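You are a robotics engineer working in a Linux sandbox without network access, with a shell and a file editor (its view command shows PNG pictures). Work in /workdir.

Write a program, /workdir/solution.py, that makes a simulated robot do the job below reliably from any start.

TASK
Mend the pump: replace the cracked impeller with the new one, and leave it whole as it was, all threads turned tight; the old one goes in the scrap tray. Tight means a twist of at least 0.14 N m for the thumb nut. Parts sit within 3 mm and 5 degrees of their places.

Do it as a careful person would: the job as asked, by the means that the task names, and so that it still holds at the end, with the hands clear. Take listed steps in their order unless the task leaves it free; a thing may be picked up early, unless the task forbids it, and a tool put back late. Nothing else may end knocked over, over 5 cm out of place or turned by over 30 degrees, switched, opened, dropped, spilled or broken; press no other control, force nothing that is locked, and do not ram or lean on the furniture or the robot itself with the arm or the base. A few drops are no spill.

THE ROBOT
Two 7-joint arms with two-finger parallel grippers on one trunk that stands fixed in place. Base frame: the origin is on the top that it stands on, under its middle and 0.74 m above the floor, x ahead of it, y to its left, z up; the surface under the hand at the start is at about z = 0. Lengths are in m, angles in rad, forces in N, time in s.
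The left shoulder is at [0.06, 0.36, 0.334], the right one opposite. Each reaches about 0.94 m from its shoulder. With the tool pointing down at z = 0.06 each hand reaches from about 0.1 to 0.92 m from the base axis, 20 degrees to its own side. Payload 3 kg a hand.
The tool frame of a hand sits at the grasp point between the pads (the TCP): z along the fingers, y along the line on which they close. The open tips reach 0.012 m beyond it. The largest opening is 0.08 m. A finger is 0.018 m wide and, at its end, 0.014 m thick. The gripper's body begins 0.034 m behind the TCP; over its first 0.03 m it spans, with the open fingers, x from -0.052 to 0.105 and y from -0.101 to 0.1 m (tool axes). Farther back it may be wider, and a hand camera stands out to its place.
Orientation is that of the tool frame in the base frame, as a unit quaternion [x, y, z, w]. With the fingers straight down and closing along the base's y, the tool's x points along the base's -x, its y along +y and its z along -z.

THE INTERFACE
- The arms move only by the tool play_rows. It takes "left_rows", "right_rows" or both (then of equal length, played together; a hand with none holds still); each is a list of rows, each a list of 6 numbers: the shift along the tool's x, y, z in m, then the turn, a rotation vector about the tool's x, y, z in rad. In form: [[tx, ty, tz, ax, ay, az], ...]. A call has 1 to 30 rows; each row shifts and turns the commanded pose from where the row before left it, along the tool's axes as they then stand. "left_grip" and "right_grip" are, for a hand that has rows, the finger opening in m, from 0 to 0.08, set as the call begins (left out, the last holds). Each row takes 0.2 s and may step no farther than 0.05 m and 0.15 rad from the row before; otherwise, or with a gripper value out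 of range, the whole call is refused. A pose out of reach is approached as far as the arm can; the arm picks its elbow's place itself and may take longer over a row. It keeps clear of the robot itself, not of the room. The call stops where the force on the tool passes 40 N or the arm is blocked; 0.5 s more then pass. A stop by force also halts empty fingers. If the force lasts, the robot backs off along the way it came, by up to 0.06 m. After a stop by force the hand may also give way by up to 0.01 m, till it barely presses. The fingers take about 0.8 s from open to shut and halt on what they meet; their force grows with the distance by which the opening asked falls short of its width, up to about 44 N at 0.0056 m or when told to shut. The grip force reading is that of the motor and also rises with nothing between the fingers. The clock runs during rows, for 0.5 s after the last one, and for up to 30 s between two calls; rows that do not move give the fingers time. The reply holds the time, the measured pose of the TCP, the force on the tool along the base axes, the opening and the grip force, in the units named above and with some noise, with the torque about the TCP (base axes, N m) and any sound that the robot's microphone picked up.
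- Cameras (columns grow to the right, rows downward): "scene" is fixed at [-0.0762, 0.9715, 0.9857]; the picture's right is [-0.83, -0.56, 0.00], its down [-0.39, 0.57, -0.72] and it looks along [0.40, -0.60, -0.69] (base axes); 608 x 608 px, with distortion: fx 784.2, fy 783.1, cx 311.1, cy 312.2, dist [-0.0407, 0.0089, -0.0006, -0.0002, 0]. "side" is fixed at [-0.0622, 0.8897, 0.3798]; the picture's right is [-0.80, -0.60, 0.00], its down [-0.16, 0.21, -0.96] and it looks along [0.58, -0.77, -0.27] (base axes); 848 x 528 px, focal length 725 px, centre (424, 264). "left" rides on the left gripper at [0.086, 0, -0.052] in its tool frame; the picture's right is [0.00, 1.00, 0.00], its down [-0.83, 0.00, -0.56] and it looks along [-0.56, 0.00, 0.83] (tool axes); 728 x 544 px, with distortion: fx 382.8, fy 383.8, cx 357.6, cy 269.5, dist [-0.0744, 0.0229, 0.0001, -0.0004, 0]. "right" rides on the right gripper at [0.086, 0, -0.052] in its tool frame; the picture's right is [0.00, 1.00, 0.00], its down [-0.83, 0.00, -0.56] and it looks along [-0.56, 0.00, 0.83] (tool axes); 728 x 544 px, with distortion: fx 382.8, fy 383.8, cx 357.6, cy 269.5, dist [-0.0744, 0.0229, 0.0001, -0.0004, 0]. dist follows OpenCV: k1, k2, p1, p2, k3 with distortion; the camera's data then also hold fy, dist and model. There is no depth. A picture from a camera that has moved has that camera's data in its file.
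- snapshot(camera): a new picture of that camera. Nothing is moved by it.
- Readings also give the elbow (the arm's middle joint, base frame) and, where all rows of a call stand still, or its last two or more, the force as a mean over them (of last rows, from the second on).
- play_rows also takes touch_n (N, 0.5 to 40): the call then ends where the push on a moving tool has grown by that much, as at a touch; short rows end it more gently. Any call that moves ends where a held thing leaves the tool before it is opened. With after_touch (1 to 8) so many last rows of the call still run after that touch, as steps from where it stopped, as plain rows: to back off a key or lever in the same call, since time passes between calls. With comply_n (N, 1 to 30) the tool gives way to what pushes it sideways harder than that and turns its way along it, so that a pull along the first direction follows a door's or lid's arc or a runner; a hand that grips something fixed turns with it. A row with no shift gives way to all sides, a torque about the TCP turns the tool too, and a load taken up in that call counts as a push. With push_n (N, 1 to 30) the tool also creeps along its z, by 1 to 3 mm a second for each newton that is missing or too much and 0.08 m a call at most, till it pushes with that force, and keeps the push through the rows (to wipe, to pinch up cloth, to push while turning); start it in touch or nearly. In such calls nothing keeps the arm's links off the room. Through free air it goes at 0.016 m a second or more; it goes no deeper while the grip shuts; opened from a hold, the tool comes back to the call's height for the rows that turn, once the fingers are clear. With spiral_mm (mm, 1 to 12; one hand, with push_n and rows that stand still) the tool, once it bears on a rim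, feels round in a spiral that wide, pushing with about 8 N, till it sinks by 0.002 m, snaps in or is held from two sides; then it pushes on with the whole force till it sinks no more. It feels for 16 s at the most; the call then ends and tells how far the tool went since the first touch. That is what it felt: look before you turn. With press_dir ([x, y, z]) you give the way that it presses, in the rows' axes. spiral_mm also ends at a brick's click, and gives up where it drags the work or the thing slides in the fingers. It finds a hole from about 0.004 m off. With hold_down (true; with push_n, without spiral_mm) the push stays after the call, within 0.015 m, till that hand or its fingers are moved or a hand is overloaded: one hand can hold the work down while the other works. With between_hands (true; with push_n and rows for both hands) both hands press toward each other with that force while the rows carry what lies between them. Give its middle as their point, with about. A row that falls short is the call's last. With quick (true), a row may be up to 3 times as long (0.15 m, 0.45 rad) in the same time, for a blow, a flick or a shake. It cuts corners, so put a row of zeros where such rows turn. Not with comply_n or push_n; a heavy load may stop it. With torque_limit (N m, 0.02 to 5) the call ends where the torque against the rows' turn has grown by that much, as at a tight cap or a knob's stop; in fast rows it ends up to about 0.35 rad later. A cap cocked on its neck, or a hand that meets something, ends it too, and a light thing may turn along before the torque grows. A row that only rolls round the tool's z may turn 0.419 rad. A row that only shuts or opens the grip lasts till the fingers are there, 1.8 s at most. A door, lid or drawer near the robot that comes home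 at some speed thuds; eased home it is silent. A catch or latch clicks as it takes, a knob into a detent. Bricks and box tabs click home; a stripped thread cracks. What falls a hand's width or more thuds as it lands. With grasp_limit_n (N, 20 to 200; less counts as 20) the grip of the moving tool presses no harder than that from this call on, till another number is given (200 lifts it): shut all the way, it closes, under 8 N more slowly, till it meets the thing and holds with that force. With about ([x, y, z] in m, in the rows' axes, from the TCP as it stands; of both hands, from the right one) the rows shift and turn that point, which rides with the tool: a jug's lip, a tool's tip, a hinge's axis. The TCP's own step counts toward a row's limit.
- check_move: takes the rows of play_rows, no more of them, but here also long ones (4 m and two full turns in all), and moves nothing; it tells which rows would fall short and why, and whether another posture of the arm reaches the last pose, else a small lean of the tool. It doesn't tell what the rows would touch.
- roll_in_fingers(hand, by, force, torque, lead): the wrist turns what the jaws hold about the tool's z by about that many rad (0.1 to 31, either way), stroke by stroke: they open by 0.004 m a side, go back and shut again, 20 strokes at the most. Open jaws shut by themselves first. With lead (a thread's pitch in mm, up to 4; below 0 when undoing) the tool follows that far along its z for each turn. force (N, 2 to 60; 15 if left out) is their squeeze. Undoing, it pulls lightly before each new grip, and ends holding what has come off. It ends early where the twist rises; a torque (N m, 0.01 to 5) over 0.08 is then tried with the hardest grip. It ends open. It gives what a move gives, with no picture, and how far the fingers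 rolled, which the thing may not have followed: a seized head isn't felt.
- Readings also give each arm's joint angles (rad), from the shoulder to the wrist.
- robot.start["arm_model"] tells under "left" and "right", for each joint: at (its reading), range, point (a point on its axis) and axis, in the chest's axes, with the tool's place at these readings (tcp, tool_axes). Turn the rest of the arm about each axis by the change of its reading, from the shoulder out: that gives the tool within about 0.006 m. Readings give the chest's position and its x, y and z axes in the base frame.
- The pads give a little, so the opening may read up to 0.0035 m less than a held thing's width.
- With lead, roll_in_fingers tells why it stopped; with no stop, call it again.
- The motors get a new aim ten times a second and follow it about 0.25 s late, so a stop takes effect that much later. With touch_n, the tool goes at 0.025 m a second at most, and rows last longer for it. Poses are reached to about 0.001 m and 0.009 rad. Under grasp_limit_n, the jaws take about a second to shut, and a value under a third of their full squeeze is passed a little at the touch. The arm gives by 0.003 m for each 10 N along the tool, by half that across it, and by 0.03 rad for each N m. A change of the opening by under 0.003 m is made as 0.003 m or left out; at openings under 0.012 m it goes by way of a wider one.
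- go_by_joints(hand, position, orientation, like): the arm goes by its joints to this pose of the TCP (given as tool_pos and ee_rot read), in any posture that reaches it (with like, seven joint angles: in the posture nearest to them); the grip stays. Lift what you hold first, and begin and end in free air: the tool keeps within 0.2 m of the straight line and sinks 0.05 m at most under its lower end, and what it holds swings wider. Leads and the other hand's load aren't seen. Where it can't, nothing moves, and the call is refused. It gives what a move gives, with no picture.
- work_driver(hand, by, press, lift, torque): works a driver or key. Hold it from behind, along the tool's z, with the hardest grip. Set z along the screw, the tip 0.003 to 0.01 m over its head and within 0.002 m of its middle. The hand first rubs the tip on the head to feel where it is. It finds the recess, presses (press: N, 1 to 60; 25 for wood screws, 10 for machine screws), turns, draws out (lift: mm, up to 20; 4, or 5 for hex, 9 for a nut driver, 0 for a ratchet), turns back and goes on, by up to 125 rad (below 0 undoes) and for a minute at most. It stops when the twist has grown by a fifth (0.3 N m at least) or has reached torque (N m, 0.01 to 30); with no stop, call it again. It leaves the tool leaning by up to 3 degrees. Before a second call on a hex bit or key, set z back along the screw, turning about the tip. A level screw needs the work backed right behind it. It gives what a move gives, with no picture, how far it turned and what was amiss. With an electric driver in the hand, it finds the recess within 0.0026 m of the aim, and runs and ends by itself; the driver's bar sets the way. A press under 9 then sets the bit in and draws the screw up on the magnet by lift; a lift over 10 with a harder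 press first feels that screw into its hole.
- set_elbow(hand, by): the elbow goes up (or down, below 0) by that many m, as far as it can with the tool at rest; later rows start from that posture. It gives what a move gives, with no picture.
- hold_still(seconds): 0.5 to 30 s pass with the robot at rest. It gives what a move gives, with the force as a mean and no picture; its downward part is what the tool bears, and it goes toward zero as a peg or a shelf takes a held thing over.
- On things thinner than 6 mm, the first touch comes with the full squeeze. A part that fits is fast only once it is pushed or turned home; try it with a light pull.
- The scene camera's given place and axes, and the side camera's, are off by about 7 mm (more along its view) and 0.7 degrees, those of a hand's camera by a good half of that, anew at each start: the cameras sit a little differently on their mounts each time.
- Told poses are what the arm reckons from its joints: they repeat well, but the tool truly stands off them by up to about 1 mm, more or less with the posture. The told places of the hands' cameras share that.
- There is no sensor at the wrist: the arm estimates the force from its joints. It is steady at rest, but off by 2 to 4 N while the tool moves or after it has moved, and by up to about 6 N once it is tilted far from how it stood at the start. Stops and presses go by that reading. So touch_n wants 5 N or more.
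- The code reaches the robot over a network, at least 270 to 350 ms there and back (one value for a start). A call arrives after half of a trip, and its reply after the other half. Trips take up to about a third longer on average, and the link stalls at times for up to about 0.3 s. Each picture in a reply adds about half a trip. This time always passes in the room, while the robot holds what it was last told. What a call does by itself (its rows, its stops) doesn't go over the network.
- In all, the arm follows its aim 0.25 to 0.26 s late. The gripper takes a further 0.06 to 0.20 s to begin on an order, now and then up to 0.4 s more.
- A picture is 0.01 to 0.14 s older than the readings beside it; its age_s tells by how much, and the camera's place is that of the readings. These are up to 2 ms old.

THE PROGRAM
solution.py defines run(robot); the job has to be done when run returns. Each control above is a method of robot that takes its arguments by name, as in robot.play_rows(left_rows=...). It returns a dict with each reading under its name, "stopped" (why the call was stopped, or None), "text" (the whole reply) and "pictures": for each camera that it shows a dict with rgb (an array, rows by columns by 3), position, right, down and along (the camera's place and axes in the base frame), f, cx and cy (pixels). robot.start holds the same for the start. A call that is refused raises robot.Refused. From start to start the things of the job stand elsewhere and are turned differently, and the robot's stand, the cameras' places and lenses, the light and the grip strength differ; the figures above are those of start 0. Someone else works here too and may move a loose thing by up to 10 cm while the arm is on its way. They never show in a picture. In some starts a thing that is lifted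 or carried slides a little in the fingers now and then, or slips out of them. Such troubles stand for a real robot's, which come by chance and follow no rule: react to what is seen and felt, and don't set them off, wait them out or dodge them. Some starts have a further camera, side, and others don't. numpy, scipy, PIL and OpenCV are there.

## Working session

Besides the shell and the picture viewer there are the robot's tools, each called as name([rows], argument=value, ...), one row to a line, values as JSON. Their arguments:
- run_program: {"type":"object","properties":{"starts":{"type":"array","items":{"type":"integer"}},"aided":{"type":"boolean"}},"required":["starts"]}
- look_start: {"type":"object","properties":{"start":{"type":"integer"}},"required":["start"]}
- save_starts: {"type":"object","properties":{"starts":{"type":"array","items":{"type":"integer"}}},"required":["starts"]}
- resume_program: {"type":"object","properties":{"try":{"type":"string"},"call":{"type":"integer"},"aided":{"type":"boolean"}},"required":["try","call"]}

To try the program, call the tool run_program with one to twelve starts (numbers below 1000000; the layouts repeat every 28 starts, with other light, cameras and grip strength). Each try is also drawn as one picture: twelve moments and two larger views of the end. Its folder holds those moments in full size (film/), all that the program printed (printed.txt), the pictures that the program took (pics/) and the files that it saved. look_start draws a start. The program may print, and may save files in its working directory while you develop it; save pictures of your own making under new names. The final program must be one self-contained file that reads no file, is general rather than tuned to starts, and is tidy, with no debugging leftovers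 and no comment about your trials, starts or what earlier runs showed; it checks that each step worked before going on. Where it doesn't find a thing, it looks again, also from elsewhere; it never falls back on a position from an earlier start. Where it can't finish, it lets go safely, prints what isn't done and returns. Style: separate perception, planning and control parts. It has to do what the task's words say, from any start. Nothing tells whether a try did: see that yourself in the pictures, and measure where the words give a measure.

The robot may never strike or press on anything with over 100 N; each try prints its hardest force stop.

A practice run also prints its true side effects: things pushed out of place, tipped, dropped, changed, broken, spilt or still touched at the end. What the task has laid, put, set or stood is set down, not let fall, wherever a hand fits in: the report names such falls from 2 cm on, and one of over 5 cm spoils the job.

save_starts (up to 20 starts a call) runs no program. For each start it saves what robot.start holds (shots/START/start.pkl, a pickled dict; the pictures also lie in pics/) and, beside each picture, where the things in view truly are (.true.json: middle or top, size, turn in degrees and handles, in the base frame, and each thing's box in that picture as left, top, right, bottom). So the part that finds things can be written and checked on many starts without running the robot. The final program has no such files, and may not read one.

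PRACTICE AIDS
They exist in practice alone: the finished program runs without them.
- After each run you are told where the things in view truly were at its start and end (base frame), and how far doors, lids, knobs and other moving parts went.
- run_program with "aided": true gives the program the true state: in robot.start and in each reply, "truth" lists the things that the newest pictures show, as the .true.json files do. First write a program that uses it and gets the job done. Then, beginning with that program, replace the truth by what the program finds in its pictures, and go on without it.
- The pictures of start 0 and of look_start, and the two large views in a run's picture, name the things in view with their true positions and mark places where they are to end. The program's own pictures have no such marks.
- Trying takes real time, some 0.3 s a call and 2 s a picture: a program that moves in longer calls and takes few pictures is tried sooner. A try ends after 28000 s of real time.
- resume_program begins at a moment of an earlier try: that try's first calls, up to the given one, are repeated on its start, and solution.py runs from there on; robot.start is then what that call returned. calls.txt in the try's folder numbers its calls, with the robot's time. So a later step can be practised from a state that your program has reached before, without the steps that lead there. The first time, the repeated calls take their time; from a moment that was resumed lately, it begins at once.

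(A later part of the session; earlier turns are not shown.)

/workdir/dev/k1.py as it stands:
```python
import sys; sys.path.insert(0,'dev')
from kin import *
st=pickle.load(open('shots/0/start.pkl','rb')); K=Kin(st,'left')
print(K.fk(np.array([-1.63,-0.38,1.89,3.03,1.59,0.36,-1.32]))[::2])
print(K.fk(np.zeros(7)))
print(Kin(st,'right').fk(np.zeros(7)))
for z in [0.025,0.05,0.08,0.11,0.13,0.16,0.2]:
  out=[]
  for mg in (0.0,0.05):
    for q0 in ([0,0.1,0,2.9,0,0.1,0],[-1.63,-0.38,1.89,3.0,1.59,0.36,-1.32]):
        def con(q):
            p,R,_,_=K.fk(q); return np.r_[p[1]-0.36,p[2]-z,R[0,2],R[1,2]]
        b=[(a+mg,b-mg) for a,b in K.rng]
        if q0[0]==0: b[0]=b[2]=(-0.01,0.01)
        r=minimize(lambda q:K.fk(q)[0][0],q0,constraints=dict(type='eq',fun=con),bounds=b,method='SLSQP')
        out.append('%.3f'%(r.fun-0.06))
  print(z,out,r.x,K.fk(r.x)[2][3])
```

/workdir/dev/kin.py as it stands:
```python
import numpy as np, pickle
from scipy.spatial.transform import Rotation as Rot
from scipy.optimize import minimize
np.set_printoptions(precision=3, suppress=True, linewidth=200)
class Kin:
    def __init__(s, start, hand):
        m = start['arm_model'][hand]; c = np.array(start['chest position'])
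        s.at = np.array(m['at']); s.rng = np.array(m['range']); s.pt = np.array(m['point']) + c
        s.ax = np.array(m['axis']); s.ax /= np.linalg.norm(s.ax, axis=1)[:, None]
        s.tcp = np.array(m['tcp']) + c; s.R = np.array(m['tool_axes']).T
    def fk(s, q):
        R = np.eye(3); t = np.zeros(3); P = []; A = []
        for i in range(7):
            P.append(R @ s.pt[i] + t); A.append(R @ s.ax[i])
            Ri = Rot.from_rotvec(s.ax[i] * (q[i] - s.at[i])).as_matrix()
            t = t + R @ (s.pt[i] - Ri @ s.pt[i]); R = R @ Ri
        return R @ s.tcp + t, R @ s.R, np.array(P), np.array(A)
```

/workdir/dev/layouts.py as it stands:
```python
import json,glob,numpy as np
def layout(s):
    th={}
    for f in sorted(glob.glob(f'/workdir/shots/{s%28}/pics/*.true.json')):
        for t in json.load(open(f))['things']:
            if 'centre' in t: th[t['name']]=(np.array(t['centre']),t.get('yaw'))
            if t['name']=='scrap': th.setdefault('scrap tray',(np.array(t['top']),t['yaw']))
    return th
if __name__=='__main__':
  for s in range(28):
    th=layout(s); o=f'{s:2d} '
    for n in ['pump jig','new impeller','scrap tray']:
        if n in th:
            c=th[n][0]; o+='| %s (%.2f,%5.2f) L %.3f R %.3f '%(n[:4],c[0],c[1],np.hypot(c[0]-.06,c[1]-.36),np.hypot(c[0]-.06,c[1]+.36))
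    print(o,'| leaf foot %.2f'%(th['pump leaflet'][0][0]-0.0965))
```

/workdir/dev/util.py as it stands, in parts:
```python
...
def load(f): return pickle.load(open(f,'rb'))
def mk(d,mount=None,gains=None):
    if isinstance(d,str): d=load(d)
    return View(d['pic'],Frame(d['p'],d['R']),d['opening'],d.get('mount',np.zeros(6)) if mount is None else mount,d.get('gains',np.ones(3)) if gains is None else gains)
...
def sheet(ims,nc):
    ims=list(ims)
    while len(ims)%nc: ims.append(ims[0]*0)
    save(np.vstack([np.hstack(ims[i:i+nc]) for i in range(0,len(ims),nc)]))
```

```bash
cd /workdir; cat dev/p5.py; ls runs; cat solution.py | tail -120
```

```text
exec(open('/workdir/dev/util.py').read())
V=[];F=[];H=[]
for s in (2,7,17):
    sv=load(f'runs/010_start{s}/survey_left.pkl'); g=colour_gains(sv['pic'])
    views=[mk(f,gains=g) for f in sorted(glob.glob(f'runs/010_start{s}/cal_left*.pkl'))]
    pump=search_pump([mk(sv,gains=g),mk(f'runs/010_start{s}/survey_right.pkl',gains=g)],np.array([0.3,0,0]),0.3)
    t0=time.time(); fit,m=calibrate(views,pump,0.01); print(s,fit.frame.p,np.degrees(fit.frame.yaw),fit.support,m,tr(sv,'pump jig'),time.time()-t0)
    for v in views: r=refine_pump(v,fit.frame,True); print('   ',r.p-fit.frame.p,r.yaw-fit.frame.yaw, refine_pump(v,fit.frame,False).p-fit.frame.p)
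    for f in sorted(glob.glob(f'runs/010_start{s}/imp*.pkl'))[:4]:
        d=load(f); v=mk(d,m,g); T=tr(d,'new impeller')[0]
        fits=search_part(v,NEW_IMPELLER,np.array(T[0]),0.1,lambda p:0.004); r=refine_part(v,NEW_IMPELLER,fits[0].frame)
        print(f[-9:],T,[round(x.support,2) for x in fits[:3]],r.frame.p,round(r.support,2)); V.append(v);F.append(r.frame)
def model(p):
    hr,top,tr_,ch,vl,vh,vt=p
    hub=np.vstack([cylinder(hr,0,top-ch),cylinder(tr_,top,top)[:24]])
    return NEW_IMPELLER._replace(pieces=[hub,lattice([-vl,vl],[-vt,vt],[0,vh]),lattice([-vt,vt],[-vl,vl],[0,vh])],marks=[(UP*top,tr_,0)])
vals,g=load('dev/cal0R.pkl')
for n in ('bare1','bare2','bare3'): V.append(mk(f'runs/012_start0/{n}.pkl',vals[3:],g)); F.append(upright([vals[0],vals[1],0.057],vals[2]))
p=np.array([0.007,0.021,0.0064,0.0006,0.022,0.012,0.00125])
def cost(p,reach):
    part=model(p); c=[]
    for v,f in zip(V,F):
        for e in part_outline(part)(f,v):
            px,n,found,s=trace(e,f,v,reach); d=((v.project(f.point(e.points))-px)*n).sum(1)
            c.append(np.where(found,np.minimum(np.abs(d),reach/2),reach/2)[s])
    return np.concatenate(c).mean()
print(cost(p,3))
for it,(reach,st) in enumerate([(4,3e-4),(3,2e-4),(3,1e-4),(3,1e-4)]):
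    F=[refine_part(v,model(p),f).frame for v,f in zip(V,F)]
    for rep in range(2):
      for i in range(len(p)):
        cs=[cost(p+np.eye(len(p))[i]*st*k,reach) for k in (-1,0,1)]; p[i]+=st*(np.argmin(cs)-1)
    print(p*1e3,cost(p,3))
sheet([draw(V[i],pts(part_outline(model(p)),F[i],V[i]),k=3,around=F[i].p+UP*0.01,half=80,gamma=0.9) for i in (1,5,9,12,13,14)],3)
003_start0
004_start0
005_start0
006_start0
007_start0
008_start0
009_start0
010_start17
010_start2
010_start7
011_start0
012_start0
013_start0
014_start0
015_start0
016_start0
017_start1
017_start22
017_start4
018_start1
018_start22
018_start9
            step = turn(axis * angle)
            t, R = t + R @ (point - step @ point), R @ step
        return R @ s.tcp + t, R @ s.tool, np.array(P), np.array(A)
    def heading(s, p): return np.arctan2(p[1] - s.shoulder[1], p[0] - s.shoulder[0])
    def solve(s, pose):
        h = s.heading(pose.p)
        q = np.array([s.side * h, 0.2, 0, 2.3, 0, 0.7, s.side * (h - pose.yaw)])
        goal = pose.axes; free = [0, 1, 3, 4, 5, 6]
        for _ in range(30):
            p, R, P, A = s.forward(q)
            e = np.r_[pose.p - p, 0.3 * cv2.Rodrigues(goal @ R.T)[0].ravel()]
            if np.linalg.norm(e) < 3e-4: return q
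            J = np.vstack([np.cross(A, p - P).T, 0.3 * A.T])[:, free]
            d = np.linalg.solve(J.T @ J + 1e-4 * np.eye(6), J.T @ e)
            q[free] += d * min(1, 0.5 / np.abs(d).max())
        return None
    def margin(s, pose):
        q = s.solve(pose)
        if q is None: return -1
        m = np.minimum(q - s.range[:, 0], s.range[:, 1] - q); m[3] = min(4 * (s.range[3, 1] - q[3]), q[3] - 0.7)
        return m.min()

def extra(r):
    return ' | '.join(l for l in r['text'].split('\n') if not l.startswith(('left_', 'right_', 'chest', 'time_s', 'truth', 'left joints', 'right joints')))
def truth(r, name, near=None):
    t = [t for t in r.get('truth', []) if t['name'] == name]
    if near is not None: t = sorted(t, key=lambda t: np.linalg.norm(np.array(t['centre'][:2]) - near[:2]))
    return (t[0]['centre'], t[0]['yaw'], t[0]['tilt']) if t else None

class Arm:
    def __init__(s, robot, hand, start=None):
        s.robot, s.hand = robot, hand
        s.kin = Kinematics(start or robot.start, hand)
        s.aim = Pose(np.zeros(3), 0.0, 0.0)
        s.take(robot.start); s.resync()
    def resync(s):
        s.cp, s.cR = s.p.copy(), s.R.copy()
        yaw = np.arctan2(-s.R[0, 1], s.R[1, 1]); guess = s.kin.heading(s.p) - s.kin.side * s.q[6]
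        yaw = guess + wrap(yaw - guess)
        s.aim = Pose(s.p.copy(), yaw, np.arctan2(s.R[2, 0], -s.R[2, 2]))
    def take(s, r):
        s.r = r
        s.p = np.array(r[s.hand + '_tool_pos'], float)
        s.R = Rot.from_quat(r[s.hand + '_ee_rot']).as_matrix()
        s.opening = r[s.hand + '_opening']
        s.force = np.array(r[s.hand + '_contact_force']); s.moment = np.array(r[s.hand + '_moment'])
        s.q = np.array(r[s.hand + '_joint angles'])
        return r
    def way(s, a, b, step, spin):
        sh = s.kin.shoulder * [1, 1, 0]
        ha, hb = s.kin.heading(a.p), s.kin.heading(b.p)
        ra, rb = np.linalg.norm((a.p - sh)[:2]), np.linalg.norm((b.p - sh)[:2])
        length = np.linalg.norm([rb - ra, max(ra, rb) * (hb - ha), b.p[2] - a.p[2]])
        n = max(1, int(np.ceil(max(length / step, np.hypot(b.yaw - a.yaw, b.lean - a.lean) / spin))))
        return [Pose(sh + (ra + (rb - ra) * t) * unit(ha + (hb - ha) * t) + UP * (a.p[2] + (b.p[2] - a.p[2]) * t),
                     a.yaw + (b.yaw - a.yaw) * t, a.lean + (b.lean - a.lean) * t) for t in np.arange(1, n + 1) / n]
    def follow(s, poses, grip=None, **kw):
        for i in range(0, len(poses), 30):
            rows, p, R = [], s.cp, s.cR
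            for w in poses[i:i + 30]:
                rows.append(np.round(np.r_[R.T @ (w.p - p), cv2.Rodrigues(R.T @ w.axes)[0].ravel()], 7).tolist()); p, R = w.p, w.axes
            a = {s.hand + '_rows': rows}
            if grip is not None: a[s.hand + '_grip'] = grip
            r = s.take(s.robot.play_rows(**a, **kw))
            s.cp, s.cR, s.aim = p, R, w
            if r['stopped'] or 'out of reach' in r['text'] or 'push_n' in kw or 'comply_n' in kw:
                s.resync(); break
        return r
    def move(s, *goals, grip=None, step=0.04, spin=0.13, log=False, **kw):
        poses, a = [], s.aim
        for b in goals: poses += s.way(a, b, step, spin); a = b
        r = s.follow(poses, grip, **kw)
        if log or r['stopped'] or 'out of reach' in r['text']: s.log('move')
        return r
    def grip(s, w, **kw): return s.follow([s.aim], w, **kw)
    def log(s, tag=''):
        print(s.hand[0], tag, s.p, 'yaw %.2f' % s.aim.yaw, 'e', np.round((s.p - s.cp) * 1e3, 1), 'F', s.force, 'M', s.moment, 'op', s.opening, s.r[s.hand + '_grasp_force'], 't', s.r['time_s'], extra(s.r))
    def snap(s, name):
        r = s.robot.snapshot(camera=s.hand)
        pickle.dump(dict(pic=dict(r['pictures'][s.hand]), truth=r.get('truth'), p=s.p, R=s.R, q=s.q, opening=s.opening), open(name + '.pkl', 'wb'))
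        return r

def roll(A, yaw, grip, dz=0.0, rate=0.4, **kw):
    a = A.aim.moved(UP * dz); n = int(np.ceil(abs(yaw - a.yaw) / rate))
    return A.follow([a, a] + [a._replace(yaw=a.yaw + (yaw - a.yaw) * (i + 1) / n) for i in range(n)], grip, **kw)

def nut_yaw(A, c, bearing):
    mid = A.kin.heading(c) + A.kin.side * 0.785
    return mid + wrap(2 * (bearing - mid)) / 2

def stud_xy(pump, yaw, n):
    b = yaw + np.radians(90 + 120 * n)
    return np.r_[pump[:2], 0] + 0.046 * unit(b), b

def jgo(A, pose, log=True):
    q = A.kin.solve(pose); t0 = A.r['time_s']; w0 = time.time()
    r = A.take(A.robot.go_by_joints(hand=A.hand, position=pose.p.tolist(), orientation=Rot.from_matrix(pose.axes).as_quat().tolist(), like=q.tolist()))
    A.cp, A.cR, A.aim = pose.p.copy(), pose.axes, pose
    if log: print('jgo', A.q, 'dq', np.abs(A.q - q).max().round(3), 'elbow', r[A.hand + '_elbow'], 'e', np.round((A.p - pose.p) * 1e3, 1), 'dt %.1f %.1f' % (r['time_s'] - t0, time.time() - w0), extra(r))
    return r

def run(robot):
    L, R = Arm(robot, 'left'), Arm(robot, 'right')
    c, yaw, _ = truth(robot.start, 'pump jig')
    A, B = (R, L) if c[1] > 0 else (L, R)
    B.move(B.aim.at(0.33)); jgo(B, Pose(np.array([0.42, -0.34 * B.kin.side, 0.33]), 0, 0), False)
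    A.move(A.aim.at(0.33))
    s, b = stud_xy(c, np.radians(yaw), 0); y0 = nut_yaw(A, s, b)
    jgo(A, Pose(s + UP * 0.33, y0, 0), False); jgo(A, Pose(s + UP * 0.135, y0, 0), False); A.grip(0.028); A.snap('x')
    A.move(Pose(s + UP * 0.099, y0, 0), step=0.01)
    ny = lambda: truth(A.r, 'thumb nut', s)[1] - truth(A.r, 'pump jig')[1]
    def probe(lim, d):
        roll(A, y0 - 0.4 * d, 0.028); A.grip(0.0); a = ny(); r = roll(A, y0 + 0.4 * d, None, rate=0.02, torque_limit=lim)
        print('  lim %.2f dir %d nut %d -> %d hand %d %s %s' % (lim, d, a, ny(), np.degrees(A.aim.yaw - y0 + 0.4 * d), bool(r['stopped']), 'heard' in r['text']))
    for lim in (0.14, 0.14, 0.2, 0.2, 0.26, 0.26, 0.32, 0.32, 0.4): probe(lim, -1)
    print(A.r[A.hand + '_grasp_force'])
    for k in range(9):
        roll(A, y0 + 0.8, 0.028); r = roll(A, y0 - 0.8, 0.0, rate=0.4 if k > 4 else 0.1); print('slip', ny(), A.moment[2], extra(r))
    for lim in (0.14, 0.2, 0.26, 0.32): probe(lim, 1)
    A.grip(0.028); A.move(A.aim.at(0.14))
```

View /workdir/start0/pics/000_scene.png

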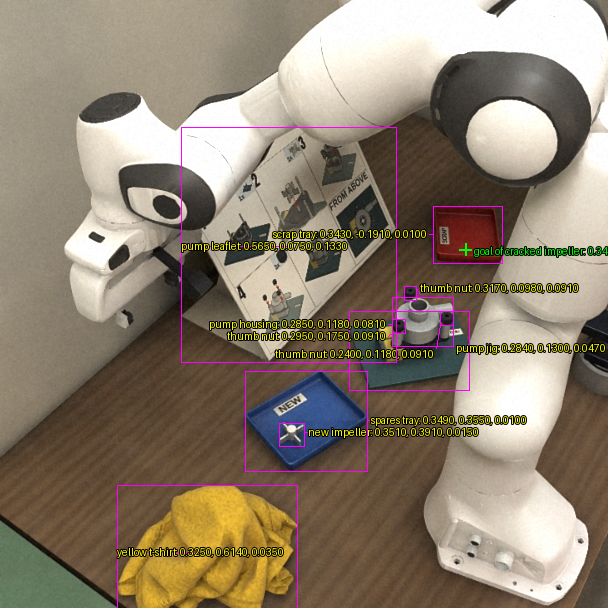

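```bash
cd /workdir; python dev/layouts.py; python - <<'E'
import json
d=json.load(open('shots/0/pics/000_scene.true.json')) if __import__('os').path.exists('shots/0/pics/000_scene.true.json') else None
import glob
print(glob.glob('shots/0/pics/*'))
for t in d['things']: print(t)
E
```

```text
 0 | pump (0.28, 0.13) L 0.321 R 0.539 | new  (0.35, 0.39) L 0.293 R 0.805 | scra (0.34,-0.19) L 0.619 R 0.330  | leaf foot 0.47
 1 | pump (0.26,-0.05) L 0.461 R 0.369 | new  (0.40, 0.24) L 0.357 R 0.685 | scra (0.39,-0.32) L 0.757 R 0.330  | leaf foot 0.52
 2 | pump (0.23, 0.07) L 0.333 R 0.466 | new  (0.28, 0.40) L 0.229 R 0.795 | scra (0.30,-0.14) L 0.552 R 0.325  | leaf foot 0.41
 3 | pump (0.40, 0.10) L 0.426 R 0.575 | new  (0.38, 0.40) L 0.318 R 0.820 | scra (0.38,-0.18) L 0.630 R 0.365  | leaf foot 0.52
 4 | pump (0.22, 0.06) L 0.339 R 0.448 | new  (0.29, 0.38) L 0.233 R 0.777 | scra (0.26,-0.17) L 0.570 R 0.270  | leaf foot 0.40
 5 | pump (0.22,-0.03) L 0.420 R 0.365 | new  (0.26, 0.23) L 0.240 R 0.626 | scra (0.27,-0.28) L 0.678 R 0.227  | leaf foot 0.41
 6 | pump (0.20,-0.03) L 0.412 R 0.360 | new  (0.40, 0.26) L 0.357 R 0.709 | scra (0.30,-0.29) L 0.698 R 0.251  | leaf foot 0.46
 7 | pump (0.21,-0.08) L 0.466 R 0.313 | new  (0.39, 0.27) L 0.343 R 0.714 | scra (0.44,-0.35) L 0.805 R 0.384  | leaf foot 0.51
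 8 | pump (0.30, 0.07) L 0.377 R 0.491 | new  (0.36, 0.37) L 0.305 R 0.791 | scra (0.36,-0.21) L 0.645 R 0.337  | leaf foot 0.50
 9 | pump (0.26,-0.04) L 0.446 R 0.374 | new  (0.42, 0.30) L 0.367 R 0.757 | scra (0.39,-0.30) L 0.734 R 0.334  | leaf foot 0.49
10 | pump (0.23,-0.01) L 0.402 R 0.393 | new  (0.35, 0.34) L 0.293 R 0.758 | scra (0.29,-0.23) L 0.639 R 0.264  | leaf foot 0.46
11 | pump (0.20, 0.07) L 0.320 R 0.451 | new  (0.28, 0.42) L 0.226 R 0.809 | scra (0.33,-0.19) L 0.611 R 0.317  | leaf foot 0.40
12 | pump (0.19, 0.02) L 0.364 R 0.400 | new  (0.29, 0.32) L 0.229 R 0.718 | scra (0.27,-0.27) L 0.668 R 0.226  | leaf foot 0.40
13 | pump (0.20,-0.01) L 0.395 R 0.378 | new  (0.38, 0.22) L 0.354 R 0.663 | scra (0.40,-0.29) L 0.731 R 0.347  | leaf foot 0.52
14 | pump (0.21, 0.11) L 0.294 R 0.495 | new  (0.28, 0.40) L 0.223 R 0.790 | scra (0.30,-0.15) L 0.567 R 0.316  | leaf foot 0.40
15 | pump (0.21, 0.07) L 0.329 R 0.455 | new  (0.34, 0.33) L 0.287 R 0.742 | scra (0.32,-0.22) L 0.640 R 0.294  | leaf foot 0.45
16 | pump (0.22,-0.03) L 0.425 R 0.366 | new  (0.42, 0.29) L 0.368 R 0.740 | scra (0.40,-0.24) L 0.684 R 0.358  | leaf foot 0.53
17 | pump (0.17,-0.14) L 0.513 R 0.248 | new  (0.26, 0.19) L 0.263 R 0.587 | scra (0.35,-0.34) L 0.755 R 0.290  | leaf foot 0.42
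18 | pump (0.17,-0.10) L 0.468 R 0.284 | new  (0.33, 0.28) L 0.278 R 0.689 | scra (0.40,-0.31) L 0.751 R 0.347  | leaf foot 0.46
19 | pump (0.32,-0.07) L 0.500 R 0.394 | new  (0.41, 0.20) L 0.382 R 0.656 | scra (0.40,-0.39) L 0.819 R 0.340  | leaf foot 0.52
20 | pump (0.32, 0.07) L 0.390 R 0.498 | new  (0.39, 0.35) L 0.332 R 0.783 | scra (0.35,-0.20) L 0.631 R 0.331  | leaf foot 0.51
21 | pump (0.29, 0.04) L 0.390 R 0.464 | new  (0.37, 0.31) L 0.313 R 0.734 | scra (0.38,-0.22) L 0.663 R 0.347  | leaf foot 0.53
22 | pump (0.22, 0.05) L 0.350 R 0.441 | new  (0.33, 0.32) L 0.275 R 0.727 | scra (0.35,-0.20) L 0.627 R 0.329  | leaf foot 0.47
23 | pump (0.31, 0.02) L 0.423 R 0.455 | new  (0.35, 0.30) L 0.299 R 0.719 | scra (0.32,-0.31) L 0.722 R 0.267  | leaf foot 0.45
24 | pump (0.16,-0.07) L 0.440 R 0.307 | new  (0.27, 0.23) L 0.244 R 0.628 | scra (0.29,-0.34) L 0.737 R 0.235  | leaf foot 0.42
25 | pump (0.34, 0.10) L 0.381 R 0.544 | new  (0.38, 0.35) L 0.324 R 0.785 | scra (0.34,-0.19) L 0.615 R 0.331  | leaf foot 0.51
26 | pump (0.18, 0.09) L 0.298 R 0.460 | new  (0.32, 0.37) L 0.255 R 0.773 | scra (0.25,-0.23) L 0.617 R 0.231  | leaf foot 0.41
27 | pump (0.23, 0.02) L 0.382 R 0.417 | new  (0.36, 0.28) L 0.308 R 0.707 | scra (0.35,-0.30) L 0.723 R 0.294  | leaf foot 0.47
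['shots/0/pics/000_scene.png', 'shots/0/pics/000_left.json', 'shots/0/pics/000_left.png', 'shots/0/pics/000_side.true.json', 'shots/0/pics/000_scene.json', 'shots/0/pics/000_scene.true.json', 'shots/0/pics/000_right.true.json', 'shots/0/pics/000_right.png', 'shots/0/pics/000_left.true.json', 'shots/0/pics/000_side.json', 'shots/0/pics/000_right.json', 'shots/0/pics/000_side.png']
{'name': 'pump jig', 'centre': [0.284, 0.13, 0.047], 'size': [0.19, 0.14, 0.093], 'yaw': -134.0, 'tilt': 0, 'foot_top_z': [0.0, 0.093], 'box': [349, 311, 469, 390]}
{'name': 'pump housing', 'centre': [0.285, 0.118, 0.081], 'size': [0.112, 0.089, 0.054], 'yaw': -134.0, 'tilt': 0, 'foot_top_z': [0.054, 0.108], 'box': [392, 297, 453, 346]}
{'name': 'new impeller', 'centre': [0.351, 0.391, 0.015], 'size': [0.044, 0.044, 0.021], 'yaw': -109.0, 'tilt': 0, 'foot_top_z': [0.004, 0.025], 'box': [279, 423, 304, 446]}
{'name': 'thumb nut', 'centre': [0.317, 0.098, 0.091], 'size': [0.02, 0.019, 0.014], 'yaw': -134.0, 'tilt': 0, 'foot_top_z': [0.084, 0.098], 'box': [404, 286, 416, 300]}
{'name': 'thumb nut', 'centre': [0.295, 0.175, 0.091], 'size': [0.02, 0.019, 0.014], 'yaw': -134.0, 'tilt': 0, 'foot_top_z': [0.084, 0.098], 'box': [392, 319, 405, 333]}
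{'name': 'thumb nut', 'centre': [0.24, 0.118, 0.091], 'size': [0.02, 0.019, 0.014], 'yaw': -134.0, 'tilt': 0, 'foot_top_z': [0.084, 0.098], 'box': [440, 311, 453, 325]}
{'name': 'scrap', 'top': [0.343, -0.191, 0.004], 'size': [0.144, 0.114], 'yaw': -61.0}
{'name': 'pump leaflet', 'centre': [0.565, 0.075, 0.133], 'size': [0.42, 0.193, 0.265], 'yaw': -90.0, 'tilt': 0, 'foot_top_z': [0.0, 0.265], 'box': [181, 127, 396, 362]}
{'name': 'spares tray', 'centre': [0.349, 0.355, 0.01], 'size': [0.15, 0.12, 0.02], 'yaw': -109.0, 'tilt': 0, 'foot_top_z': [0.0, 0.02], 'box': [245, 371, 367, 471]}
{'name': 'yellow t-shirt', 'centre': [0.325, 0.614, 0.035], 'corners': [[0.225, 0.641, 0.006], [0.262, 0.511, 0.007], [0.41, 0.575, 0.01], [0.393, 0.722, 0.004]], 'top_z': 0.128, 'own_corners': [[0.33, 0.694, 0.002], [0.348, 0.618, 0.001], [0.227, 0.597, 0.001], [0.398, 0.674, 0.003]], 'lies_open': 0.17, 'neck': [0.272, 0.522, 0.002], 'box': [117, 485, 297, 618]}
{'name': 'scrap tray', 'centre': [0.343, -0.191, 0.01], 'size': [0.15, 0.12, 0.02], 'yaw': -61.0, 'tilt': 0, 'foot_top_z': [0.0, 0.02], 'box': [433, 206, 502, 263]}
```

```bash
cd /workdir; wc -l dev/x*.py dev/m*.py dev/k1.py dev/t*.py; for f in dev/x2.py dev/x3.py dev/x4.py dev/x5.py; do echo "### $f"; cat $f; done
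```

```text
   24 dev/x1.py
   19 dev/x2.py
   17 dev/x3.py
   23 dev/x4.py
   24 dev/x5.py
    6 dev/x6.py
   25 dev/x7.py
   20 dev/x8.py
   11 dev/m1.py
   52 dev/m2.py
   31 dev/m3.py
   12 dev/m4.py
   17 dev/mont.py
   17 dev/k1.py
   14 dev/t1.py
   15 dev/t2.py
   34 dev/t3.py
  361 total
### dev/x2.py

def run(robot):
    st = pickle.load(open('/workdir/shots/0/start.pkl', 'rb')) if False else START
    L, R = Arm(robot, 'left', st), Arm(robot, 'right', st)
    r = R.snap('first'); c, yaw, _ = truth(r, 'pump jig'); c = np.r_[c[:2], 0]; yaw = np.radians(yaw)
    y0 = nut_yaw(R, c, yaw + np.pi / 2)
    R.move(Pose(c + UP * 0.14, y0, 0), grip=0.046); R.snap('h_above')
    R.move(Pose(c + UP * 0.101, y0, 0), step=0.01, log=True); R.grip(0.0); R.log('grip')
    for z in (0.103, 0.106, 0.11, 0.12, 0.135, 0.15):
        R.move(R.aim.at(z), step=0.003, log=True); print(truth(R.r, 'pump housing'), truth(R.r, 'pump jig'))
    R.move(R.aim.at(0.17)); R.snap('h_held')
    park = np.array([0.2, -0.07, 0])
    R.move(Pose(park + UP * 0.17, y0, 0), Pose(park + UP * 0.06, y0, 0)); R.snap('h_over_table'); print(truth(R.r, 'pump housing'))
    R.move(R.aim.at(0.04), step=0.004, touch_n=5, log=True); R.grip(0.046); R.move(R.aim.at(0.09), step=0.02); R.snap('h_parked'); print(truth(R.r, 'pump housing'))
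    R.move(R.aim.at(0.16))
    h = R.kin.heading(c)
    for k, (dy, lean, z, off) in enumerate([(0, 0.5, 0.17, 0.04), (0, 0, 0.115, 0.0), (0.9, 0.0, 0.12, 0.03), (2.0, 0, 0.115, 0.0)]):
        R.move(Pose(c + off * unit(h + dy) + UP * z, h + dy, lean), grip=0.03); r = R.snap(f'bare{k}')
    print([t for t in r['truth'] if 'crack' in t['name'] or 'ring' in t['name']], [t['name'] for t in r['truth']])
### dev/x3.py

def run(robot):
    L, R = Arm(robot, 'left', START), Arm(robot, 'right', START)
    c = np.array([0.2838, 0.1292, 0]); yaw = np.radians(-134.8)
    y0 = yaw + np.pi + np.pi / 2
    R.move(Pose(c + UP * 0.11, y0, 0), grip=0.026)
    R.move(Pose(c + UP * 0.0825, y0, 0), step=0.006, log=True); R.snap('o_low'); R.grip(0.0); R.log('grip')
    for z in (0.084, 0.086, 0.088, 0.09, 0.093, 0.096, 0.1, 0.11):
        R.move(R.aim.at(z), step=0.001, log=True); print(truth(R.r, 'cracked impeller'), truth(R.r, 'pump jig'))
    R.move(R.aim.at(0.13)); R.snap('o_held')
    park = np.array([0.36, -0.18, 0]); h = R.kin.heading(park)
    R.move(Pose(park + UP * 0.14, h, 0), Pose(park + UP * 0.045, h, 0)); R.snap('o_over_tray'); print(truth(R.r, 'cracked impeller'))
    R.move(R.aim.at(0.02), step=0.004, touch_n=5, log=True); R.grip(0.026); R.move(R.aim.at(0.09), step=0.02); R.snap('o_parked'); print(truth(R.r, 'cracked impeller'))
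    R.move(R.aim.at(0.16))
    h = R.kin.heading(c)
    for k, (dy, lean, z, off) in enumerate([(0, 0, 0.11, 0.0), (1.6, 0, 0.11, 0.0)]):
        R.move(Pose(c + off * unit(h + dy) + UP * z, h + dy, lean), grip=0.03); r = R.snap(f'shaft{k}')
### dev/x4.py

def run(robot):
    L, R = Arm(robot, 'left', START), Arm(robot, 'right', START)
    R.move(R.aim.at(0.2), Pose(np.array([0.44, -0.22, 0.25]), 0.3, 0.0))
    c = np.array([0.351, 0.391, 0]); h = L.kin.heading(c); lean = 0.35
    L.move(Pose(c + 0.03 * unit(h) + UP * 0.12, h, 0.5), grip=0.026); t = truth(L.snap('n_far'), 'new impeller')
    yaw = h + wrap(4 * (np.radians(t[1]) - h)) / 4
    g = Pose(c + UP * 0.0305 + unit(yaw) * 0.009 * np.sin(lean), yaw, lean); print('margin', L.kin.margin(g))
    L.move(g.at(0.055)); L.snap('n_near'); L.move(g, step=0.006, log=True); L.grip(0.0); L.log('grip'); print(truth(L.r, 'new impeller'))
    L.move(g.at(0.06), step=0.01); L.snap('n_held'); t = truth(L.r, 'new impeller'); print(t, L.p)
    off = L.R.T @ (np.array(t[0]) - L.p); print('off', off)
    p = np.array([0.2838, 0.1292, 0]); h = L.kin.heading(p)
    base = Pose(p, h, lean); base = base._replace(p=p + UP * 0.0675 - base.axes @ off)
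    L.move(L.aim.at(0.14), base.at(0.14), base.moved(UP * 0.025)); L.snap('n_over')
    for k, e in enumerate([(0, 0), (0.0015, 0), (-0.0015, 0), (0, 0.0015), (0, 0.003)]):
        b = base.moved(np.r_[e, 0])
        L.move(b.moved(UP * 0.014)); print('ERR', e, truth(L.r, 'new impeller'))
        L.move(b.moved(UP * -0.006), step=0.002, touch_n=6, log=True); print(truth(L.r, 'new impeller'), truth(L.r, 'pump jig'))
        for j in range(3):
            L.move(L.aim.moved(UP * -0.002), step=0.001, log=True); print(truth(L.r, 'new impeller'))
            if L.force[2] > 18: break
        if k == 0: L.snap('n_seated')
        L.move(b.moved(UP * 0.014), step=0.002, log=True)
### dev/x5.py

def run(robot):
    L, R = Arm(robot, 'left', START), Arm(robot, 'right', START)
    print(R.q, R.r['right_elbow'], R.kin.solve(R.aim))
    R.move(R.aim.at(0.2))
    jgo(R, R.aim)
    R.follow([R.aim]); R.log('zero row')
    jgo(R, Pose(np.array([0.3, 0.0, 0.2]), 0.9, 0.0))
    R.follow([R.aim]); R.log('zero row')
    for yaw in (2.0, 3.2, 0.9, -0.8, 0.9):
        R.move(R.aim._replace(yaw=yaw)); print(yaw, R.q, R.r['right_elbow'])
    jgo(R, Pose(np.array([0.3, 0.0, 0.2]), 3.2, 0.0))
    jgo(R, Pose(np.array([0.44, -0.2, 0.25]), 0.3, 0.0))
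    jgo(R, Pose(np.array([0.2838, 0.1292, 0.16]), 1.1, 0.0))
    for goal in (np.array([0.2838, 0.1292, 0.11]), np.array([0.2848, 0.1292, 0.11]), np.array([0.2838, 0.1292, 0.10])):
        cmd = goal.copy()
        for k in range(4):
            R.move(R.aim._replace(p=cmd), step=0.01); e = R.p - goal; print('settle', k, np.round(e * 1e3, 1), np.round(cv2.Rodrigues(R.R @ R.aim.axes.T)[0].ravel() * 1e3, 1)); cmd = cmd - e
    for k in range(3):
        R.follow([R.aim] * 5); print('wait', np.round((R.p - R.cp) * 1e3, 1))
    for k in range(5):
        R.move(R.aim.moved(UP * -0.003), step=0.002); print('down', np.round((R.p - R.cp) * 1e3, 1))
    for k in range(5):
        R.move(R.aim.moved(UP * 0.003), step=0.002); print('up', np.round((R.p - R.cp) * 1e3, 1))
```

```bash
cd /workdir; python - <<'E'
import pickle,numpy as np
np.set_printoptions(precision=4,suppress=True,linewidth=200)
s=pickle.load(open('shots/0/start.pkl','rb'))
print(s.keys())
for h in ('left','right'):
    m=s['arm_model'][h]
    for k in m: print(h,k,np.array(m[k]).tolist())
for i in range(28):
    s=pickle.load(open(f'shots/{i}/start.pkl','rb'))
    print(i,s['left_tool_pos'],s['right_tool_pos'],np.round(s['left_ee_rot'],2),np.round(s['right_ee_rot'],2),list(s['pictures']), s['arm_model']['left']['point'][0], s['chest position'])
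E
```

```text
dict_keys(['stopped', 'text', 'time_s', 'left_tool_pos', 'left_ee_rot', 'left_contact_force', 'left_moment', 'left_opening', 'left_grasp_force', 'left_joint angles', 'left_elbow', 'right_tool_pos', 'right_ee_rot', 'right_contact_force', 'right_moment', 'right_opening', 'right_grasp_force', 'right_joint angles', 'right_elbow', 'chest position', 'chest axes', 'pictures', 'arm_model'])
left at [-0.21991, -0.11746, 0.00471, 2.40122, 0.00349, 0.85957, -0.21485]
left range [[-2.86234, 2.86234], [-1.72788, 1.72788], [-2.86234, 2.86234], [0.10472, 3.03687], [-2.86234, 2.86234], [-0.57596, 3.12414], [-3.64774, 2.07694]]
left point [[0.06, 0.36, 0.0], [0.06, 0.36, 0.0], [0.0239, 0.3519, 0.3139], [0.1039, 0.3694, 0.3235], [0.4404, 0.443, 0.1348], [0.4404, 0.443, 0.1348], [0.5262, 0.4618, 0.0276]]
left axis [[0.0, 0.0, -1.0], [-0.2181, 0.9759, 0.0], [0.1143, 0.0255, -0.9931], [-0.2135, 0.977, 0.0006], [-0.7389, -0.1618, 0.6541], [-0.2156, 0.9765, -0.002], [0.0013, 0.0024, 1.0]]
left slides [False, False, False, False, False, False, False]
left tcp [0.526, 0.4615, -0.0724]
left tool_axes [[-1.0, -0.0025, 0.0013], [-0.0025, 1.0, -0.0023], [-0.0013, -0.0024, -1.0]]
right at [0.5983, 0.02862, 0.08692, 2.09946, -0.00209, 1.01561, 0.68696]
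right range [[-2.86234, 2.86234], [-1.72788, 1.72788], [-2.86234, 2.86234], [0.10472, 3.03687], [-2.86234, 2.86234], [-0.57596, 3.12414], [-3.64774, 2.07694]]
right point [[0.06, -0.36, 0.0], [0.06, -0.36, 0.0], [0.0675, -0.3549, 0.3159], [0.1313, -0.3027, 0.3136], [0.4173, -0.0687, 0.1806], [0.4173, -0.0687, 0.1806], [0.4852, -0.013, 0.0734]]
right axis [[0.0, 0.0, 1.0], [-0.5632, 0.8263, 0.0], [0.0236, 0.0161, 0.9996], [-0.6327, 0.7744, 0.0025], [0.6565, 0.5381, -0.5287], [-0.6336, 0.7737, 0.0007], [-0.0019, -0.0007, -1.0]]
right slides [False, False, False, False, False, False, False]
right tcp [0.485, -0.013, -0.0266]
right tool_axes [[-1.0, 0.0007, 0.0019], [0.0007, 1.0, -0.0007], [-0.0019, -0.0007, -1.0]]
0 [0.5259, 0.4614, 0.2617] [0.4851, -0.013, 0.3073] [-0.  1. -0. -0.] [ 0.  1.  0. -0.] ['scene', 'right', 'left', 'side'] [0.06, 0.36, 0.0] [-0.0, -0.0001, 0.3339]
1 [0.6173, 0.1752, 0.3213] [0.6162, -0.3144, 0.2705] [0. 1. 0. 0.] [0. 1. 0. 0.] ['scene', 'right', 'left', 'side'] [0.06, 0.36, 0.0] [0.0, 0.0, 0.3341]
2 [0.4349, 0.4854, 0.3627] [0.5125, 0.0363, 0.3104] [0. 1. 0. 0.] [0. 1. 0. 0.] ['scene', 'right', 'left', 'side'] [0.06, 0.36, 0.0] [0.0001, -0.0001, 0.3341]
3 [0.4941, 0.4097, 0.3194] [0.5928, -0.0456, 0.2564] [0. 1. 0. 0.] [ 0.  1. -0.  0.] ['scene', 'right', 'left', 'side'] [0.06, 0.36, 0.0] [-0.0001, -0.0002, 0.3341]
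4 [0.5326, 0.4327, 0.3584] [0.5799, -0.0287, 0.3398] [0. 1. 0. 0.] [0. 1. 0. 0.] ['scene', 'right', 'left', 'side'] [0.06, 0.36, 0.0] [-0.0, 0.0001, 0.3339]
5 [0.546, 0.1251, 0.2802] [0.5544, -0.2683, 0.2909] [-0.  1.  0.  0.] [-0.  1.  0.  0.] ['scene', 'right', 'left', 'side'] [0.06, 0.36, 0.0] [0.0001, -0.0001, 0.334]
6 [0.535, 0.166, 0.3197] [0.5025, -0.2681, 0.3566] [0. 1. 0. 0.] [0. 1. 0. 0.] ['scene', 'right', 'left', 'side'] [0.06, 0.36, 0.0] [-0.0, 0.0001, 0.3341]
7 [0.6228, 0.1665, 0.3218] [0.5111, -0.312, 0.2916] [-0.  1.  0.  0.] [0. 1. 0. 0.] ['scene', 'right', 'left', 'side'] [0.06, 0.36, 0.0] [-0.0001, 0.0, 0.3341]
8 [0.5076, 0.44, 0.2558] [0.6338, -0.1111, 0.3135] [-0.  1. -0.  0.] [0. 1. 0. 0.] ['scene', 'right', 'left', 'side'] [0.06, 0.36, 0.0] [-0.0002, 0.0001, 0.334]
9 [0.6325, 0.2095, 0.334] [0.5664, -0.3353, 0.2881] [0. 1. 0. 0.] [ 0.  1. -0.  0.] ['scene', 'right', 'left', 'side'] [0.06, 0.36, 0.0] [-0.0001, 0.0, 0.3342]
10 [0.6154, 0.2598, 0.3625] [0.5907, -0.1972, 0.2962] [0. 1. 0. 0.] [0. 1. 0. 0.] ['scene', 'right', 'left', 'side'] [0.06, 0.36, 0.0] [0.0003, 0.0, 0.3342]
11 [0.4788, 0.4719, 0.2741] [0.5689, 0.0042, 0.3584] [-0.  1.  0.  0.] [0. 1. 0. 0.] ['scene', 'right', 'left', 'side'] [0.06, 0.36, 0.0] [0.0001, -0.0001, 0.3339]
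12 [0.5333, 0.382, 0.3041] [0.5287, -0.1288, 0.3357] [0. 1. 0. 0.] [-0.  1.  0.  0.] ['scene', 'right', 'left', 'side'] [0.06, 0.36, 0.0] [-0.0001, 0.0001, 0.334]
13 [0.5899, 0.1732, 0.3304] [0.4913, -0.1942, 0.3339] [0. 1. 0. 0.] [0. 1. 0. 0.] ['scene', 'right', 'left', 'side'] [0.06, 0.36, 0.0] [-0.0, -0.0, 0.3341]
14 [0.3354, 0.4476, 0.3184] [0.4851, 0.021, 0.3258] [ 0.  1. -0.  0.] [0. 1. 0. 0.] ['scene', 'right', 'left', 'side'] [0.06, 0.36, 0.0] [0.0002, 0.0002, 0.3341]
15 [0.5229, 0.356, 0.2958] [0.538, -0.0144, 0.282] [-0.  1.  0.  0.] [0. 1. 0. 0.] ['scene', 'right', 'left', 'side'] [0.06, 0.36, 0.0] [-0.0002, -0.0001, 0.3341]
16 [0.5745, 0.2337, 0.3105] [0.4916, -0.1893, 0.2893] [0. 1. 0. 0.] [0. 1. 0. 0.] ['scene', 'right', 'left', 'side'] [0.06, 0.36, 0.0] [-0.0002, 0.0001, 0.334]
17 [0.5538, -0.0807, 0.3336] [0.3907, -0.4652, 0.3204] [0. 1. 0. 0.] [0. 1. 0. 0.] ['scene', 'right', 'left', 'side'] [0.06, 0.36, 0.0] [-0.0, -0.0002, 0.334]
18 [0.5933, 0.0734, 0.3216] [0.4028, -0.3796, 0.3248] [0. 1. 0. 0.] [-0.  1. -0. -0.] ['scene', 'right', 'left', 'side'] [0.06, 0.36, 0.0] [-0.0001, 0.0, 0.334]
19 [0.6597, 0.1495, 0.36] [0.5713, -0.3848, 0.3013] [0. 1. 0. 0.] [-0.  1.  0.  0.] ['scene', 'right', 'left', 'side'] [0.06, 0.36, 0.0] [-0.0001, -0.0, 0.334]
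20 [0.5266, 0.4163, 0.2691] [0.5979, -0.1149, 0.3091] [ 0.  1.  0. -0.] [0. 1. 0. 0.] ['scene', 'right', 'left', 'side'] [0.06, 0.36, 0.0] [0.0, 0.0, 0.3339]
21 [0.4853, 0.3662, 0.3033] [0.5328, -0.1566, 0.2535] [0. 1. 0. 0.] [0. 1. 0. 0.] ['scene', 'right', 'left', 'side'] [0.06, 0.36, 0.0] [-0.0, -0.0, 0.3339]
22 [0.5207, 0.4121, 0.3194] [0.557, -0.1571, 0.3251] [0. 1. 0. 0.] [0. 1. 0. 0.] ['scene', 'right', 'left', 'side'] [0.06, 0.36, 0.0] [0.0001, -0.0001, 0.334]
23 [0.534, 0.2574, 0.256] [0.5055, -0.2089, 0.3123] [0. 1. 0. 0.] [0. 1. 0. 0.] ['scene', 'right', 'left', 'side'] [0.06, 0.36, 0.0] [0.0001, -0.0001, 0.3338]
24 [0.5559, 0.1131, 0.3557] [0.4795, -0.3398, 0.3508] [0. 1. 0. 0.] [0. 1. 0. 0.] ['scene', 'right', 'left', 'side'] [0.06, 0.36, 0.0] [-0.0001, 0.0001, 0.3338]
25 [0.517, 0.4287, 0.2674] [0.5573, -0.0847, 0.2744] [0. 1. 0. 0.] [0. 1. 0. 0.] ['scene', 'right', 'left', 'side'] [0.06, 0.36, 0.0] [-0.0, -0.0001, 0.3339]
26 [0.4939, 0.4555, 0.2797] [0.5845, -0.0306, 0.2801] [0. 1. 0. 0.] [-0.  1. -0.  0.] ['scene', 'right', 'left', 'side'] [0.06, 0.36, 0.0] [-0.0001, -0.0001, 0.3341]
27 [0.5662, 0.2576, 0.2665] [0.5804, -0.1899, 0.3012] [0. 1. 0. 0.] [0. 1. 0. 0.] ['scene', 'right', 'left', 'side'] [0.06, 0.36, 0.0] [-0.0, 0.0001, 0.334]
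```

```bash
cd /workdir; ls pics | head -30; ls runs/010_start2 runs/012_start0 runs/013_start0 runs/014_start0; python - <<'E'
exec(open('/workdir/dev/util.py').read())
ims=[]
for f in ('runs/010_start2/survey_left.pkl','runs/010_start7/survey_right.pkl'):
    v=mk(f); ims.append(np.uint8(255*(np.clip(v.rgb,0,255)/255)**0.8)[::-1,::-1])
sheet(ims,2)
E
```

```text
a.png
b.png
scenes0.jpg
scenes1.jpg
runs/010_start2:
cal_left0.pkl
cal_left1.pkl
cal_left2.pkl
cal_left3.pkl
calls.txt
film
film.png
held.pkl
imp0a.pkl
imp0b.pkl
imp1a.pkl
imp1b.pkl
imp2a.pkl
imp2b.pkl
pics
printed.txt
solution.py
survey_left.pkl
survey_right.pkl

runs/012_start0:
bare0.pkl
bare1.pkl
bare2.pkl
bare3.pkl
calls.txt
film
film.png
first.pkl
h_above.pkl
h_held.pkl
h_over_table.pkl
h_parked.pkl
pics
printed.txt
solution.py

runs/013_start0:
calls.txt
film
film.png
o_held.pkl
o_low.pkl
o_over_tray.pkl
o_parked.pkl
pics
printed.txt
shaft0.pkl
shaft1.pkl
solution.py

runs/014_start0:
calls.txt
film
film.png
n_far.pkl
n_held.pkl
n_near.pkl
n_over.pkl
n_seated.pkl
pics
printed.txt
solution.py
```

View /workdir/pics/a.png

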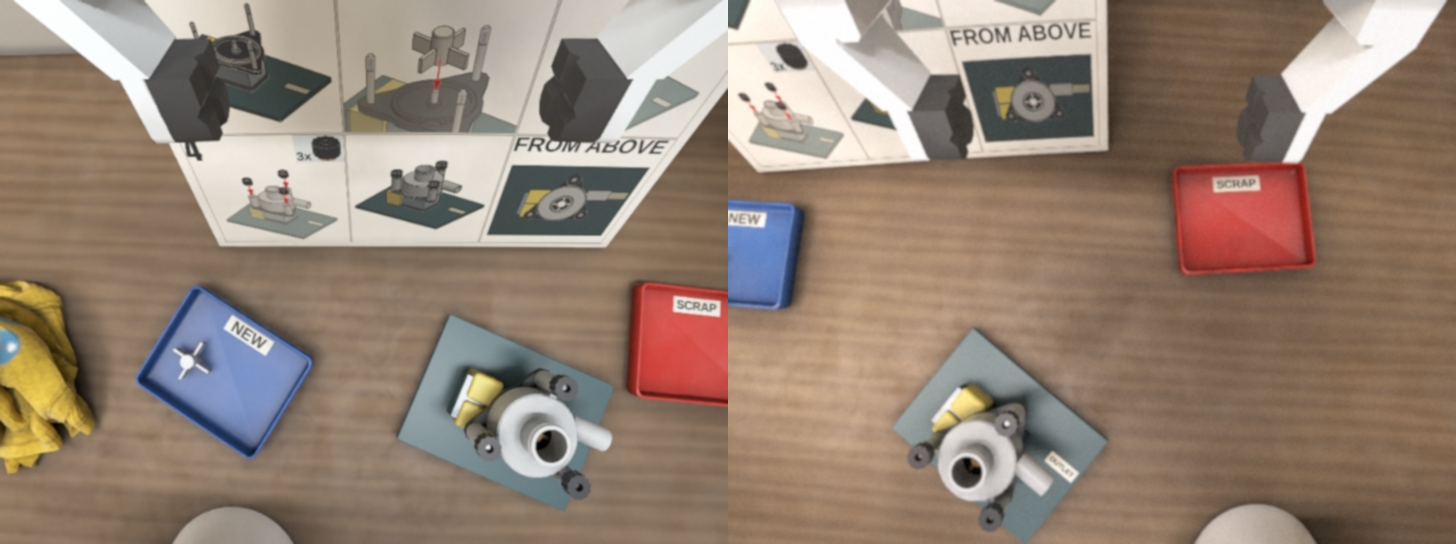

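```bash
cd /workdir; ls runs/018_start9/film | head -20; python dev/show.py 0.9 2 shots/17/pics/000_scene.png shots/24/pics/000_scene.png runs/018_start9/film/$(ls runs/018_start9/film | sed -n 3p) shots/24/pics/000_side.png 2>&1 | tail -3; cat dev/show.py
```

```text
00_0s.png
01_14s.png
02_28s.png
03_40s.png
04_52s.png
05_63s.png
06_80s.png
07_94s.png
08_108s.png
09_122s.png
10_136s.png
11_149s.png
    return _nx.concatenate(arrs, 1, dtype=dtype, casting=casting)
           ~~~~~~~~~~~~~~~^^^^^^^^^^^^^^^^^^^^^^^^^^^^^^^^^^^^^^^
ValueError: all the input array dimensions except for the concatenation axis must match exactly, but along dimension 0, the array at index 0 has size 360 and the array at index 1 has size 475
import sys,pickle,numpy as np,cv2
sc=float(sys.argv[1]); nc=int(sys.argv[2]); ims=[]
for f in sys.argv[3:]:
    im=pickle.load(open(f,'rb'))['pic']['rgb'] if f.endswith('pkl') else cv2.imread(f)[:,:,::-1]
    ims.append(cv2.resize(np.ascontiguousarray(im[::-1,::-1,::-1]),None,fx=sc,fy=sc,interpolation=cv2.INTER_AREA))
while len(ims)%nc: ims.append(ims[0]*0)
cv2.imwrite('pics/a.png',np.vstack([np.hstack(ims[i:i+nc]) for i in range(0,len(ims),nc)]))
```

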